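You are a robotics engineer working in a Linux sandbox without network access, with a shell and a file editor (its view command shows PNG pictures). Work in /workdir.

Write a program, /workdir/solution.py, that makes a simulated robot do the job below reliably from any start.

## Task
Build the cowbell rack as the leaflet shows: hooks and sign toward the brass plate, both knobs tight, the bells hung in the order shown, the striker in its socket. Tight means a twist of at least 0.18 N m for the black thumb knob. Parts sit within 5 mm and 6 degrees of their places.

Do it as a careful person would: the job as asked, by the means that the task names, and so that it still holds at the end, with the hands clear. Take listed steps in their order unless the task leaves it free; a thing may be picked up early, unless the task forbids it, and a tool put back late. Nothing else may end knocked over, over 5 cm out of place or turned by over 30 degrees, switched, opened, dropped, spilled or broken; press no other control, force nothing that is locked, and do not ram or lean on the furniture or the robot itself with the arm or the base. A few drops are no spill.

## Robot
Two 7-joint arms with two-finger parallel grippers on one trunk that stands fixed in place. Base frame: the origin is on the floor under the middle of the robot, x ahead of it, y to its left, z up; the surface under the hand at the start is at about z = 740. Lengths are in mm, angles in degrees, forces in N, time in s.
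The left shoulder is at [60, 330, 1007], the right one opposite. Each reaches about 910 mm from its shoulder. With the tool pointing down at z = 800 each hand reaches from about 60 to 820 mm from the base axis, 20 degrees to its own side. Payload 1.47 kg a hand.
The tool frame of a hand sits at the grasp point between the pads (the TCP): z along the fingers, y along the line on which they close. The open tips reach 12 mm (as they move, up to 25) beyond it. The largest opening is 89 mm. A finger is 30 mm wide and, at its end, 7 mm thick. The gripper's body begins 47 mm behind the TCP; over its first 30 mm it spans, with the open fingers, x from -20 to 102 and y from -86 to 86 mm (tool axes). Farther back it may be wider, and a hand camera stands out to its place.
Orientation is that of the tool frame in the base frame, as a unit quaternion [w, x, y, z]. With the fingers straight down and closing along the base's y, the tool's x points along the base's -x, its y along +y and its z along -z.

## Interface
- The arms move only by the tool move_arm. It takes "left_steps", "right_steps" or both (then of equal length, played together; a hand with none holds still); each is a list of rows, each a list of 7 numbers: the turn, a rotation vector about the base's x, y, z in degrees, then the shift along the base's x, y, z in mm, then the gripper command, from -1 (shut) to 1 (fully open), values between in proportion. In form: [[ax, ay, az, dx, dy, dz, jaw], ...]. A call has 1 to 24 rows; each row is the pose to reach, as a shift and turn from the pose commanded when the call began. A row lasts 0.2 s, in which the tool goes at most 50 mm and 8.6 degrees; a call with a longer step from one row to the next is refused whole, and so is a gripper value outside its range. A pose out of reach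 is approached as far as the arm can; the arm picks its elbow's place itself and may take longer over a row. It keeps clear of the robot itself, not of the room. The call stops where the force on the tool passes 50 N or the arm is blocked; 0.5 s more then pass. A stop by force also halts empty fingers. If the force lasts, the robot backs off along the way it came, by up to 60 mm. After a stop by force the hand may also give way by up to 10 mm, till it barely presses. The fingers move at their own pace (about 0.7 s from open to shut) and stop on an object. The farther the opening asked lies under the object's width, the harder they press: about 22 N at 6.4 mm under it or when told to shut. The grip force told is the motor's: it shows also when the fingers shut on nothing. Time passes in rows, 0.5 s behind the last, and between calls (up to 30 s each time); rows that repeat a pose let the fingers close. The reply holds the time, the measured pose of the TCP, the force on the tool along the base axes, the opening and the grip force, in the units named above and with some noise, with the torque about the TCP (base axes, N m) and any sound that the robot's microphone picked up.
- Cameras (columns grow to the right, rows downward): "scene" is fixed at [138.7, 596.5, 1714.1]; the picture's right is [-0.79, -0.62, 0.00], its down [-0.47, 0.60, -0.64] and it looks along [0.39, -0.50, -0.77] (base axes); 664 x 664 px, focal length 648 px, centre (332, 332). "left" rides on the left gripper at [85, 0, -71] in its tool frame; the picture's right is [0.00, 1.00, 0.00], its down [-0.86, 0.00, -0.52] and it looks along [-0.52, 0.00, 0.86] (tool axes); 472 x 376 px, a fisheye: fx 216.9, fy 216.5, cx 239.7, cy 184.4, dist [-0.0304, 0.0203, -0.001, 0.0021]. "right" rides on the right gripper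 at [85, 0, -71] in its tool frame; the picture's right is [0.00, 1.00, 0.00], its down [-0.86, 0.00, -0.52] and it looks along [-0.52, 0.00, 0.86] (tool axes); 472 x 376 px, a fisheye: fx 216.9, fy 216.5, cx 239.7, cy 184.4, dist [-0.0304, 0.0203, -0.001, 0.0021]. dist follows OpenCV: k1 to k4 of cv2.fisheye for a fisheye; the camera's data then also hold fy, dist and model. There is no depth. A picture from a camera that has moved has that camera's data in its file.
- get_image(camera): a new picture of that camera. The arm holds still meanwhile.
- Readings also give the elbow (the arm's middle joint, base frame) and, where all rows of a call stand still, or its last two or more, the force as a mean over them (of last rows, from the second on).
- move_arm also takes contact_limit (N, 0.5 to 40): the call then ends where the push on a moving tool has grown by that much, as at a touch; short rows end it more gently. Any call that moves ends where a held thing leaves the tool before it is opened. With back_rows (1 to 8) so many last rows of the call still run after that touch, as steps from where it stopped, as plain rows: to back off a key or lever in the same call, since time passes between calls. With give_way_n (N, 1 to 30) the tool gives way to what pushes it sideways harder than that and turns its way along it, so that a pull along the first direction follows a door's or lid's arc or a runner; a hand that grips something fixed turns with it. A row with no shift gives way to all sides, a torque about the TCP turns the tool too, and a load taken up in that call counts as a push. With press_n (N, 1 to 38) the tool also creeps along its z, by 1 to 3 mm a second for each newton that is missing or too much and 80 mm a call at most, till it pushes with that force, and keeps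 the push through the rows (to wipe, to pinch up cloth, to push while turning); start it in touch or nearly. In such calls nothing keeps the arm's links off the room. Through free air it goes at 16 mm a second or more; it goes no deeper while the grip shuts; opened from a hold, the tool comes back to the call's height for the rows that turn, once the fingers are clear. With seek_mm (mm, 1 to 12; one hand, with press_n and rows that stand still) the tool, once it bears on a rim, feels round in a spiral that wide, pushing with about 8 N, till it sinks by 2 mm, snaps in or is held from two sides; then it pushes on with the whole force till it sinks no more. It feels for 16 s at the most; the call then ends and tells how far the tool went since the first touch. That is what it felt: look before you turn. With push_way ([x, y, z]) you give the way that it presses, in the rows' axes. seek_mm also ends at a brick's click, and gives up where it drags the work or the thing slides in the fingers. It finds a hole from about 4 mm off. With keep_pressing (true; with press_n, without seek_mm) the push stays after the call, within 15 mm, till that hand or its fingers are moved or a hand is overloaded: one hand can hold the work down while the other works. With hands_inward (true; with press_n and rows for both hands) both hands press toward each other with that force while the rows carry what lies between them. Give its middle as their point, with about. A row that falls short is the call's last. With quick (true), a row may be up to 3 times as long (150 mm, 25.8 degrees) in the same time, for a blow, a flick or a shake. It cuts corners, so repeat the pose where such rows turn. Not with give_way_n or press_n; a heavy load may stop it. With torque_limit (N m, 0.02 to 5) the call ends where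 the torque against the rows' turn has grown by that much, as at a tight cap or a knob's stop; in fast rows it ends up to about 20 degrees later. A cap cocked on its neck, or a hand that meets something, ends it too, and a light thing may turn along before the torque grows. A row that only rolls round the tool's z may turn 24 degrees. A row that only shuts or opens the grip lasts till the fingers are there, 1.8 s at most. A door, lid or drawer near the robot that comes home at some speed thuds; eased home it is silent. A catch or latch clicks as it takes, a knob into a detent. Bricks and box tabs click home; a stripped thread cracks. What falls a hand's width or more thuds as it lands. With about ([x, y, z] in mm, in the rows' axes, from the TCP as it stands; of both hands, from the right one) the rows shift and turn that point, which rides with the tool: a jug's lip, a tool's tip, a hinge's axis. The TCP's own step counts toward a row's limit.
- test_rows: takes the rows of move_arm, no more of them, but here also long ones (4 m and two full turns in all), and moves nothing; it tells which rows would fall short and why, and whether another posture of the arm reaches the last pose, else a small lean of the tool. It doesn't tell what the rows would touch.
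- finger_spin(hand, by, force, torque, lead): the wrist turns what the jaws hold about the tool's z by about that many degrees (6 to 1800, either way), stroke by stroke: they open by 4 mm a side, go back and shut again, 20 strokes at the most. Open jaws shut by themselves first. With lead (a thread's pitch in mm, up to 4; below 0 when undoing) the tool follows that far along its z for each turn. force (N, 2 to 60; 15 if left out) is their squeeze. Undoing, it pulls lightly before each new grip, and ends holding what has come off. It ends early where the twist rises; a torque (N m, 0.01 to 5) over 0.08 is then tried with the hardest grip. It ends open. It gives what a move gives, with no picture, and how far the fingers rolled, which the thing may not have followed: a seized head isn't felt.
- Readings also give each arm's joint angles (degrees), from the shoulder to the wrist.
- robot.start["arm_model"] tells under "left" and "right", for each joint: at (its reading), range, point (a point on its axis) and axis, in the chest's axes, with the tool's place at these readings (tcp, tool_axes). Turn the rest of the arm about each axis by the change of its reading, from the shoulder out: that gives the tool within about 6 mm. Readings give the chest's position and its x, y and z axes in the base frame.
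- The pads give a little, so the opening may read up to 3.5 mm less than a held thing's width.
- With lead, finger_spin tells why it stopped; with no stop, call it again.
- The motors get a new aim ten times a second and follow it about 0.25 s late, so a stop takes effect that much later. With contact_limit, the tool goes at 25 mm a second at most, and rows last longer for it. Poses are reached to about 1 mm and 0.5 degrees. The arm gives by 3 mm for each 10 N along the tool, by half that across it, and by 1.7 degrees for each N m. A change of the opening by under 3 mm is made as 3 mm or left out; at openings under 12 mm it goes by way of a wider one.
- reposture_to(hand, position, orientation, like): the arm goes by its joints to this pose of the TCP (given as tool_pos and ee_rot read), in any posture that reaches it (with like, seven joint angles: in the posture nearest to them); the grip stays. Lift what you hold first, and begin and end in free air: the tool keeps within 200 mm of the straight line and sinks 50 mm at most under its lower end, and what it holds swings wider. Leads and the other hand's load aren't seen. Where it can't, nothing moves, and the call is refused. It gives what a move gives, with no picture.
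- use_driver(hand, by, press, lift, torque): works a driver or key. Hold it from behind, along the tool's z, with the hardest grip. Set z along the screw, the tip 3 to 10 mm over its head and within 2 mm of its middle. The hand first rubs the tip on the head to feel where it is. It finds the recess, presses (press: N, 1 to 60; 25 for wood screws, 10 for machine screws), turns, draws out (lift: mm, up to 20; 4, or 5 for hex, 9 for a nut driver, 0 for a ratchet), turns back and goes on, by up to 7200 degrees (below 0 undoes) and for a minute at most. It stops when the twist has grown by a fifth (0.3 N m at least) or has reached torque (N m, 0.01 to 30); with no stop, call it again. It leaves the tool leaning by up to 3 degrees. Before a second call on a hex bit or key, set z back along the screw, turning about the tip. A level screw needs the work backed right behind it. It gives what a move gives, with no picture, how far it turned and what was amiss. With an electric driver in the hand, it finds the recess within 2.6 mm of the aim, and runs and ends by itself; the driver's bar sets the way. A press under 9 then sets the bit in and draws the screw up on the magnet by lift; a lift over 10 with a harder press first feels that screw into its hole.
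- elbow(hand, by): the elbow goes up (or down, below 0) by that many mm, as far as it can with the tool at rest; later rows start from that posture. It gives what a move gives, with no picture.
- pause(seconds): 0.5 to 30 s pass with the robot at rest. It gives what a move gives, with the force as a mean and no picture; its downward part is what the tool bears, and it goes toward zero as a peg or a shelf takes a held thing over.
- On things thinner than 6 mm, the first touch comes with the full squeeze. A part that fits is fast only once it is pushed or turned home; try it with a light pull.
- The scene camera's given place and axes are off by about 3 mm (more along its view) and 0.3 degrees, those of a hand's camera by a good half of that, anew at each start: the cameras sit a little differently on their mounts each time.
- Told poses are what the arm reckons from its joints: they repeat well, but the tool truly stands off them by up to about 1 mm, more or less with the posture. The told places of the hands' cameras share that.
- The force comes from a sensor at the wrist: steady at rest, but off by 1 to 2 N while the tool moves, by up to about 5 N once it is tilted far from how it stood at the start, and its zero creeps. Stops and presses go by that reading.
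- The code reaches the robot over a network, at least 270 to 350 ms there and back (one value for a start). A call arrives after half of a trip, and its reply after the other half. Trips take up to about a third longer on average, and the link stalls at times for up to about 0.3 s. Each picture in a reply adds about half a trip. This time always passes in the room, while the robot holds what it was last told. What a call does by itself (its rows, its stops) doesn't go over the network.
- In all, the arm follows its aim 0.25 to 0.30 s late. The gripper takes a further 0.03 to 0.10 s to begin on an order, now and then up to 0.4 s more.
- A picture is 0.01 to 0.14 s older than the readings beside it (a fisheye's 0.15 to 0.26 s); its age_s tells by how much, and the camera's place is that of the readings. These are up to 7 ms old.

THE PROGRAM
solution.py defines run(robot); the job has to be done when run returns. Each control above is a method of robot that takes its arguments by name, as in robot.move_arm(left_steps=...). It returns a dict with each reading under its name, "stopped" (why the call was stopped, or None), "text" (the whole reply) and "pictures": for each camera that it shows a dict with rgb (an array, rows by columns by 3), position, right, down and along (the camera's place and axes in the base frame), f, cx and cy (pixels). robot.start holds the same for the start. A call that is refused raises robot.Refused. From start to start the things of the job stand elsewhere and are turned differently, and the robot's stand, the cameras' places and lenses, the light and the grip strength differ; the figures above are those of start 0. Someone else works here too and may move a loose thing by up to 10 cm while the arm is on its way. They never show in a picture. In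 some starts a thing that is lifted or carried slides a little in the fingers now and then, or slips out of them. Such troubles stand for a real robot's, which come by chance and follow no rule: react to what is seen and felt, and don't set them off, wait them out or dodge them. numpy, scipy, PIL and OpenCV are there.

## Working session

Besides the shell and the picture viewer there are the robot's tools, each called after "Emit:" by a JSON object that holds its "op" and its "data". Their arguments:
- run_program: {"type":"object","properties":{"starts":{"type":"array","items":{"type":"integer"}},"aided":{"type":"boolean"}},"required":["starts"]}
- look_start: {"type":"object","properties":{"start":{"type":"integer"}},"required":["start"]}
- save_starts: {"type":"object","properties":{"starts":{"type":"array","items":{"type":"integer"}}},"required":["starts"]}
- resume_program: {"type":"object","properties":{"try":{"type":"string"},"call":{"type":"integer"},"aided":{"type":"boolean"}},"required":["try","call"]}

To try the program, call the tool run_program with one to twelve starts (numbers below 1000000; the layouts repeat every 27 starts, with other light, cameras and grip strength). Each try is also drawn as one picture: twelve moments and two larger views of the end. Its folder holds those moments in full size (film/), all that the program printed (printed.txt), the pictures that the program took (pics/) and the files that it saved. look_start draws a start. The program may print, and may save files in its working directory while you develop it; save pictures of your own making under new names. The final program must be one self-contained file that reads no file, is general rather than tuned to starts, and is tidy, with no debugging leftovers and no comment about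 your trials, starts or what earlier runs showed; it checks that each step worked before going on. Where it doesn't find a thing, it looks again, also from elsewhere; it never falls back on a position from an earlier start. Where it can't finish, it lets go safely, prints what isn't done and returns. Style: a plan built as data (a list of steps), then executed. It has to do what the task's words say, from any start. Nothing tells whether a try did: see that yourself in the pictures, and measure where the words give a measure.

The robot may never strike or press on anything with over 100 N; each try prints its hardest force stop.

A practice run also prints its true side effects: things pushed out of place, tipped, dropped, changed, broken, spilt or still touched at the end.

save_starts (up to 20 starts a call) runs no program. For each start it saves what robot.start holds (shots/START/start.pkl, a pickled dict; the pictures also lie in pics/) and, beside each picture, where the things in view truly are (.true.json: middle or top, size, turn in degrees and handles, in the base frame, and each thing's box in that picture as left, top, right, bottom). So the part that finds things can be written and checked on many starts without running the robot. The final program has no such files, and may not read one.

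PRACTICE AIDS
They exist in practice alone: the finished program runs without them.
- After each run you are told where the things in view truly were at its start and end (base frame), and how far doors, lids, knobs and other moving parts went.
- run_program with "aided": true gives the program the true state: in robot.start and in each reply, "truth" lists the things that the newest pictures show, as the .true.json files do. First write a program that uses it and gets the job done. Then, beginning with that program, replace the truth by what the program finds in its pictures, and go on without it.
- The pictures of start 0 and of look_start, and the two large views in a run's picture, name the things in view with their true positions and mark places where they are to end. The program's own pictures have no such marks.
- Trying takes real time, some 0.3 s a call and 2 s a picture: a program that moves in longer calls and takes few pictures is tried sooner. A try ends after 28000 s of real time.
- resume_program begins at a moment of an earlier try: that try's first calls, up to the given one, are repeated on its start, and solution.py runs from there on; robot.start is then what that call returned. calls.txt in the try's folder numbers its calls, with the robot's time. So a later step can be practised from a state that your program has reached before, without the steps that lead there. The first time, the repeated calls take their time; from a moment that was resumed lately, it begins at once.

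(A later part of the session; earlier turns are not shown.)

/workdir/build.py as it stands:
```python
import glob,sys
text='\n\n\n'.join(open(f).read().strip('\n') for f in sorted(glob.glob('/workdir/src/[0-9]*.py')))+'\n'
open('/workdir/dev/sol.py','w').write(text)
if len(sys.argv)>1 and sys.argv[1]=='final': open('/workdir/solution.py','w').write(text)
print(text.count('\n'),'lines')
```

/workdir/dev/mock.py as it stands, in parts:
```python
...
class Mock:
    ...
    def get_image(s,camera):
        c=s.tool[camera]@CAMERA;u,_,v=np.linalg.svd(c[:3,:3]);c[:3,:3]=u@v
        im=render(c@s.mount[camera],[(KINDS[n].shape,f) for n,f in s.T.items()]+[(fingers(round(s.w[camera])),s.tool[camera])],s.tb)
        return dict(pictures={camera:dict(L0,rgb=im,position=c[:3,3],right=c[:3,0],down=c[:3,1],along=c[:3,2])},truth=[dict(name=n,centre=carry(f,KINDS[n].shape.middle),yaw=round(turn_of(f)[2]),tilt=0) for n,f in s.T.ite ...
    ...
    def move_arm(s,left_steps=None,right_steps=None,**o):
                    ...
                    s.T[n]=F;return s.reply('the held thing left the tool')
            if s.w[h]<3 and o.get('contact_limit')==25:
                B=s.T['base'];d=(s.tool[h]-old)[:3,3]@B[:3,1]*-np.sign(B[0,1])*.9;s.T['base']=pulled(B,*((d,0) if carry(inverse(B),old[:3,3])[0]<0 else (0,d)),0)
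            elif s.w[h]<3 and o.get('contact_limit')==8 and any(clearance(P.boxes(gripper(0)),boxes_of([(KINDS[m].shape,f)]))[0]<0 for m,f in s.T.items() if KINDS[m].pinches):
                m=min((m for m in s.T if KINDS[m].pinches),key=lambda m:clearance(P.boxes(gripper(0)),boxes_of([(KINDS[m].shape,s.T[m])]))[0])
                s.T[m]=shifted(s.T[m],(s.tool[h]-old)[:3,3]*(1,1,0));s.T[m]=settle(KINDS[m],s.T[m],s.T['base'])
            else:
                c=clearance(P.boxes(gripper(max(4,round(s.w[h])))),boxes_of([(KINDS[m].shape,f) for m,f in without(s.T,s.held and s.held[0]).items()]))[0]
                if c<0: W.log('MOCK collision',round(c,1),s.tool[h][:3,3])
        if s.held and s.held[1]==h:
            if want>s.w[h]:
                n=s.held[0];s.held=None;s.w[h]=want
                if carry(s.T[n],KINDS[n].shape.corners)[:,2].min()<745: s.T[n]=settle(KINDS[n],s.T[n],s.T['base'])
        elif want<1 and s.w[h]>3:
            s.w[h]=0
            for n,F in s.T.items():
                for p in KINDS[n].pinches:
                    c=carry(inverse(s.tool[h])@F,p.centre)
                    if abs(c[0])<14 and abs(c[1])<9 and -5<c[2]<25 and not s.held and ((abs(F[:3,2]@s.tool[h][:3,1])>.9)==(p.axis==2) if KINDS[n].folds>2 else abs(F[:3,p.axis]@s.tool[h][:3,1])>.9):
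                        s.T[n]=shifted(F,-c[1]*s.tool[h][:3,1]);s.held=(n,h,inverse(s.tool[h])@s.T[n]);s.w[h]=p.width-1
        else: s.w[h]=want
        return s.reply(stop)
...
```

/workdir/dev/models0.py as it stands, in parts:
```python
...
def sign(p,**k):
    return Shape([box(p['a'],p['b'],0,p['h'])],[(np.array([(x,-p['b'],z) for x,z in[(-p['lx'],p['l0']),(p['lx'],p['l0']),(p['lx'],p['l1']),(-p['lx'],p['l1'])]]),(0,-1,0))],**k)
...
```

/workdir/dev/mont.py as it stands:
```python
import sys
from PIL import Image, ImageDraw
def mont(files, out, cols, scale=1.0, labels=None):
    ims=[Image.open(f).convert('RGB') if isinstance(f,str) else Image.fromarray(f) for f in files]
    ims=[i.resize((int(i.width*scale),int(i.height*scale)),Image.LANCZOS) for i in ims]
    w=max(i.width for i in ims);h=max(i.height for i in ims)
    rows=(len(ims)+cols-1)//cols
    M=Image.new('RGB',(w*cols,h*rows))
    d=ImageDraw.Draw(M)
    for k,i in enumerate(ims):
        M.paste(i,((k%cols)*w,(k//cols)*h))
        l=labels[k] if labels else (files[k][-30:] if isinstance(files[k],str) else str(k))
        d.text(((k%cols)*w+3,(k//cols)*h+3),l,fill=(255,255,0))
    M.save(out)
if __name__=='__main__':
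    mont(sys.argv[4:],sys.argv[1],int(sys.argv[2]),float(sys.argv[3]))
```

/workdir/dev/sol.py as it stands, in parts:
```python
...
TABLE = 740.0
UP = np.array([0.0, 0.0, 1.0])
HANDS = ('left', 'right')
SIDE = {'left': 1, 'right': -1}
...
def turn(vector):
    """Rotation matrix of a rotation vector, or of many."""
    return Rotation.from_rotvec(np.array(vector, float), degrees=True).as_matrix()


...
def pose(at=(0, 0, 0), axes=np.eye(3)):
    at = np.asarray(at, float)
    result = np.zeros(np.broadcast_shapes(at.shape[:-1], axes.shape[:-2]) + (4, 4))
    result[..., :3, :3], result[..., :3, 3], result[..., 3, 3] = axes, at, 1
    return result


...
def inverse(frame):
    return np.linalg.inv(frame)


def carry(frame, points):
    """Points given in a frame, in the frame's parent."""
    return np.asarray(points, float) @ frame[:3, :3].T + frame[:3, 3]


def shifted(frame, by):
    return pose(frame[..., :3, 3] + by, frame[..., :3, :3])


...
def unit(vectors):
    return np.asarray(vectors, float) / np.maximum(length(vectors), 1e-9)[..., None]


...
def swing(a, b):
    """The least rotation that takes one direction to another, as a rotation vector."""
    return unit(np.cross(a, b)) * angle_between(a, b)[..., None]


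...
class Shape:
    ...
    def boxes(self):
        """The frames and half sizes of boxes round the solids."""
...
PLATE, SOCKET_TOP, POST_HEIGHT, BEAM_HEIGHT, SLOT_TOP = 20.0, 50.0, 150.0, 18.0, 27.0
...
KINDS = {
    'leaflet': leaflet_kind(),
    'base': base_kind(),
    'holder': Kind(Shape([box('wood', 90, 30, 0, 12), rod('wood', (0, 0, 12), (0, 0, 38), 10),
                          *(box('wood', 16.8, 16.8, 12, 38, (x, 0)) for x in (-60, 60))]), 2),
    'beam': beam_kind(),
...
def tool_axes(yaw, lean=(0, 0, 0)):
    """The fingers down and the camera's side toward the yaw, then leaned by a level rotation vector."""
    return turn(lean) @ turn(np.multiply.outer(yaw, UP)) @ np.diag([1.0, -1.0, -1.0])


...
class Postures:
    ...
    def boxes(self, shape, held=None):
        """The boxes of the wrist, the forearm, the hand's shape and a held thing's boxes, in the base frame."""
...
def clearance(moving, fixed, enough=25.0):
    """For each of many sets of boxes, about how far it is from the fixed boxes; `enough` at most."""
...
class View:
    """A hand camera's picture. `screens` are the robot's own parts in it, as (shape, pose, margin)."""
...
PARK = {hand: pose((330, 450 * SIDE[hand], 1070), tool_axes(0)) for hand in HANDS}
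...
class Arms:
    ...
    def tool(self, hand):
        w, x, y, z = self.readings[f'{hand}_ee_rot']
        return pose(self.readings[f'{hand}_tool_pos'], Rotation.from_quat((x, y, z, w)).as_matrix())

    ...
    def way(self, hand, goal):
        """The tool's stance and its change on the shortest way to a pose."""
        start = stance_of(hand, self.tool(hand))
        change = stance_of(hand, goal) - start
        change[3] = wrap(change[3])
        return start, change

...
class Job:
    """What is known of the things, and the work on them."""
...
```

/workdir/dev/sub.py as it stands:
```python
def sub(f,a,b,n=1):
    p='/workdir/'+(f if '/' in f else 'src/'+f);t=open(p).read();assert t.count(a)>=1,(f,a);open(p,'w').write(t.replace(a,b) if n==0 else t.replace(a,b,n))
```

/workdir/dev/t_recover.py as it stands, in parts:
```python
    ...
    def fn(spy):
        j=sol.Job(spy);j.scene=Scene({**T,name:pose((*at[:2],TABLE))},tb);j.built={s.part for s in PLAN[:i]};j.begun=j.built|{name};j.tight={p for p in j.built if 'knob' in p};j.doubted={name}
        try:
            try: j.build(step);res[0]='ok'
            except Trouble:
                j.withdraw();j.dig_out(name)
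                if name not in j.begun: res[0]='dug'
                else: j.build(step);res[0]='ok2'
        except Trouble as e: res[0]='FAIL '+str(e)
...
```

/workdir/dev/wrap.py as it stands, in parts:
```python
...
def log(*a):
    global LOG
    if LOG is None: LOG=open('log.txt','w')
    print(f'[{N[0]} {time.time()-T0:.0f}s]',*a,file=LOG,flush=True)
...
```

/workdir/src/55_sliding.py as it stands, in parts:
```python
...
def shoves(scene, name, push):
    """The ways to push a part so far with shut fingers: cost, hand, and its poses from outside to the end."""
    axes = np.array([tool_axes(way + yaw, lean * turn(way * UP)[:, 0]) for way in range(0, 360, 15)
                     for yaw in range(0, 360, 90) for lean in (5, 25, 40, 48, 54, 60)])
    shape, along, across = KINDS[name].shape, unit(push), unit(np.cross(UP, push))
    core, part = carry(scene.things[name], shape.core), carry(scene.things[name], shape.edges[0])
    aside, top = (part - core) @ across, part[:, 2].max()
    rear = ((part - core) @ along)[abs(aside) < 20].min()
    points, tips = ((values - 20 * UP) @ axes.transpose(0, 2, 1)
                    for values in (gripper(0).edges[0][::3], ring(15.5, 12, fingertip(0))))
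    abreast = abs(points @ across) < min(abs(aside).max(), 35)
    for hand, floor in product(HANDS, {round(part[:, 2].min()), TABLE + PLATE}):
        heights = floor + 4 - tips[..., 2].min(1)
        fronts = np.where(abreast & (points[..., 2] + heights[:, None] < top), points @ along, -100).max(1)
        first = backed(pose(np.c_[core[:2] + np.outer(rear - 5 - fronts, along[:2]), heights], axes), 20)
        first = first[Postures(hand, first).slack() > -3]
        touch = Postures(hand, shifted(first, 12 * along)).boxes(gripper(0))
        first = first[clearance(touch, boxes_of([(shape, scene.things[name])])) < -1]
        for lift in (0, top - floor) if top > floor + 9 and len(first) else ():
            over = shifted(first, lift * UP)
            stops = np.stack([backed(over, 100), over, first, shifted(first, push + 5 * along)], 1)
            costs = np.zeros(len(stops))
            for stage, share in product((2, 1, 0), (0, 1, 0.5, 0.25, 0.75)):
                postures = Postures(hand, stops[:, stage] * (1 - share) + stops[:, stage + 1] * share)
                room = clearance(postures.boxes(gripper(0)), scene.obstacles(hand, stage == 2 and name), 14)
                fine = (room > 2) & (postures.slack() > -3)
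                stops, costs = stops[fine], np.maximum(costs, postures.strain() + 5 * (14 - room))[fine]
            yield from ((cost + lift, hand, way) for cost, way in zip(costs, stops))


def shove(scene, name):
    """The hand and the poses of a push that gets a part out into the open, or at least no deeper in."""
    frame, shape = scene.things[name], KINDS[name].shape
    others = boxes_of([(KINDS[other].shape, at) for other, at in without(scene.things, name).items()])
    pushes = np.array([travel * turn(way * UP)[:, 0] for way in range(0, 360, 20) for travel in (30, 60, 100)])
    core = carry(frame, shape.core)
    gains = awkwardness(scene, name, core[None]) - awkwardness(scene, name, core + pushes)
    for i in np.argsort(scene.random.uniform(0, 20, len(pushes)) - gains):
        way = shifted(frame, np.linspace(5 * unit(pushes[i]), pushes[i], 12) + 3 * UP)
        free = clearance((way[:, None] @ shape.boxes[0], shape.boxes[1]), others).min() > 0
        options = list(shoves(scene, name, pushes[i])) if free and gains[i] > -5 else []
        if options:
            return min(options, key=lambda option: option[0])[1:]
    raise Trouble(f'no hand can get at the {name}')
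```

```bash
cd /workdir && python dev/mont.py /tmp/m.png 2 0.55 mock/r6/o186_second_knob.jpg mock/r6/o193_second_knob.jpg mock/r6/o249_second_knob.jpg mock/r6/o255_second_knob.jpg; grep -E "^\[(24[0-9]|25[0-5]) " mock/r6/log.txt | cut -c1-200
```

```text
[245 539s]   track second knob 1 0.36 [452. 117. 770.] [ -0.1  -0.2 -75. ] moved [-0.  0. -0.] [-0.2 -0.1 -0. ] | truth d[ 0.  -0.1  0.3] yaw -102 tilt 0
[245 539s]   hold second knob | truth d[ 0.  -0.   0.2] yaw -102 tilt 0 mount [ 0.   0.   0.1  0.   0.  -0. ]
[246 539s]     move_arm right {'contact_limit': 3} [456.3 100.9 767.8] F [0, 0, 0] T [0, 0, 0] w 27 the force on the tool changed  
[249 539s]   track second knob 1 0.38 [452. 117. 740.] [  0.  -0. -75.] moved [ 0. -0. -0.] [ 0. -0.  0.] | truth d[-0. -0.  0.] yaw -102 tilt 0
[249 539s] TROUBLE the second knob is not where it was [(array([464.6,  70. , 786.3]), [0, 0, 0, 0, 0, 0, 0], np.float64(34.0))] 
[249 539s] PRINT Setback: the second knob is not where it was
[249 539s]  FIND second knob
[255 541s]   track second knob 2 0.00 [615.1 -39.1 928. ] [  0.   0. -88.] moved [0. 0. 0.] [0. 0. 0.] | truth d[-163.1  156.1 -188. ] yaw -102 tilt 0
[255 542s]   search second knob 2 0.00 [1028.  330.  740.] [0. 0. 0.] | truth d[-424.6  -33.3  188. ] yaw -88 tilt 0
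```

View /tmp/m.png

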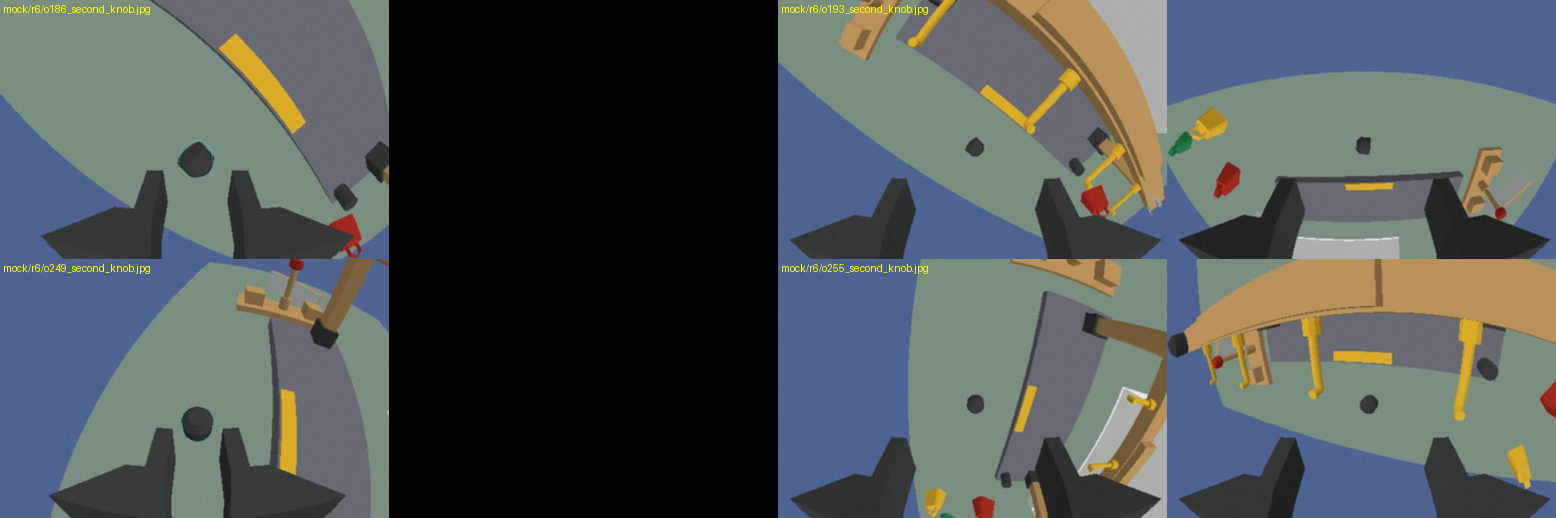

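```bash
cd /workdir && pkill -f t_recover; python - <<'EOF'
import sys;sys.path.insert(0,'/workdir/dev')
from sub import sub
sub('dev/t_recover.py',"""        j=sol.Job(spy);""","""        j=sol.Job(spy)
        for h in HANDS:
            m.tool[h]=pose((670,280*SIDE[h],995),tool_axes(0)@turn((0,25,0)));View(m.get_image(h)['pictures'][h],j.arms.mounts[h],[]);m.tool[h]=PARK[h].copy()
        """)
sub('dev/mock.py',"""                        s.T[n]=shifted(F,-c[1]*s.tool[h][:3,1]);""","""                        y=s.tool[h][:3,1];ax=F[:3,p.axis] if KINDS[n].folds<=2 or p.axis==2 else unit(y-F[:3,2]*(y@F[:3,2]));C=pose(carry(F,p.centre));F=C@pose(axes=turn(swing(ax*np.sign(ax@y),y)))@inverse(C)@F
                        s.T[n]=shifted(F,-c[1]*s.tool[h][:3,1]);""")
sub('dev/mock.py',"((abs(F[:3,2]@s.tool[h][:3,1])>.9)==(p.axis==2)","((abs(F[:3,2]@s.tool[h][:3,1])>.75)==(p.axis==2)")
sub('dev/mock.py',"if c<0: W.log('MOCK collision'","if c<-3.5: W.log('MOCK collision'")
sub('55_sliding.py',"for hand, floor in product(HANDS, {round(part[:, 2].min()), TABLE + PLATE}):","for hand, floor in product(HANDS, (TABLE, TABLE + PLATE)):")
sub('55_sliding.py','''        way = shifted(frame, np.linspace(5 * unit(pushes[i]), pushes[i], 12) + 3 * UP)
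        free = clearance((way[:, None] @ shape.boxes[0], shape.boxes[1]), others).min() > 0
        options = list(shoves(scene, name, pushes[i])) if free and gains[i] > -5 else []
''','''        way = shifted(frame, np.linspace(0, pushes[i], 12) + 3 * UP)
        room = clearance((way[:, None] @ shape.boxes[0], shape.boxes[1]), others)
        free = room.min() > np.clip(room[0], -12, 1) - 1
        options = list(shoves(scene, name, pushes[i])) if free and gains[i] > -5 else []
''')
EOF
python build.py; cd dev; (export OMP_NUM_THREADS=1 OPENBLAS_NUM_THREADS=1; nohup python t_recover.py 3 $(seq 6 2 79) > /tmp/rec_a.txt 2>&1 & nohup python t_recover.py $(seq 17 2 79) > /tmp/rec_b.txt 2>&1 &) ; sleep 570; cat /tmp/rec_?.txt
```

```text
2131 lines
3 green bell rest 2 tilt 8 [-220  -11] ok calls 93 cpu 39 {'TROU': 3, 'RELA': 4, 'shov': 1}
6 second knob rest 1 tilt 44 [-82 -77] ok calls 104 cpu 436 {'TROU': 3, 'RELA': 5, 'MOCK': 6}
8 yellow bell rest 1 tilt 22 [ 41 -91] ok calls 77 cpu 26 {'RELA': 4}
10 green bell rest 2 tilt 0 [196 -86] ok calls 73 cpu 26 {'TROU': 3, 'RELA': 2, 'shov': 1}
12 red bell rest 0 tilt 0 [-157  -51] ok calls 44 cpu 10 {'RELA': 2}
14 second post rest 1 tilt 15 [ 28 -66] ok calls 47 cpu 19 {'TROU': 1}
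17 green bell rest 1 tilt 0 [ 256 -219] ok calls 44 cpu 10 {'RELA': 2}
19 red bell rest 2 tilt 0 [-87 -47] ok calls 52 cpu 15 {'TROU': 1, 'RELA': 2}
21 first knob rest 2 tilt 0 [-66   7] FAIL the first knob does not go into its place calls 151 cpu 56 {'TROU': 17, 'RELA': 3}
23 first post rest 1 tilt 0 [-242   38] ok calls 28 cpu 8 {}
25 sign rest 3 tilt 0 [-326  167] ok calls 142 cpu 48 {'TROU': 5, 'RELA': 2, 'MOCK': 10}
27 first post rest 1 tilt 0 [-252  -45] ok calls 66 cpu 33 {'TROU': 3, 'RELA': 2, 'shov': 1}
29 striker rest 1 tilt 13 [ 40 -77] ok calls 54 cpu 34 {'TROU': 1}
31 red bell rest 1 tilt 0 [-362  -19] ok calls 28 cpu 10 {}
33 white bell rest 2 tilt 0 [235 -50] ok calls 46 cpu 14 {'RELA': 2}
35 second post rest 1 tilt 0 [-38  22] ok calls 27 cpu 7 {}
37 second post rest 1 tilt 0 [68 31] ok calls 40 cpu 14 {'RELA': 2}
39 striker rest 1 tilt 0 [ 135 -103] ok calls 55 cpu 59 {'RELA': 2}
41 yellow bell rest 0 tilt 8 [ 73 -64] ok calls 49 cpu 13 {'RELA': 2}
43 sign rest 3 tilt 0 [-265   96] FAIL the fingers missed the sign calls 294 cpu 119 {'TROU': 16, 'RELA': 4, 'MOCK': 32}
45 striker rest 1 tilt 6 [183 -64] ok calls 47 cpu 34 {'RELA': 2}
47 second post rest 1 tilt 27 [133  72] ok calls 55 cpu 22 {'RELA': 2}
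49 first post rest 1 tilt 12 [-210  -31] ok calls 121 cpu 54 {'TROU': 4, 'MOCK': 6}
51 second knob rest 0 tilt 0 [ 57 -61] ok calls 45 cpu 10 {'RELA': 2}
```

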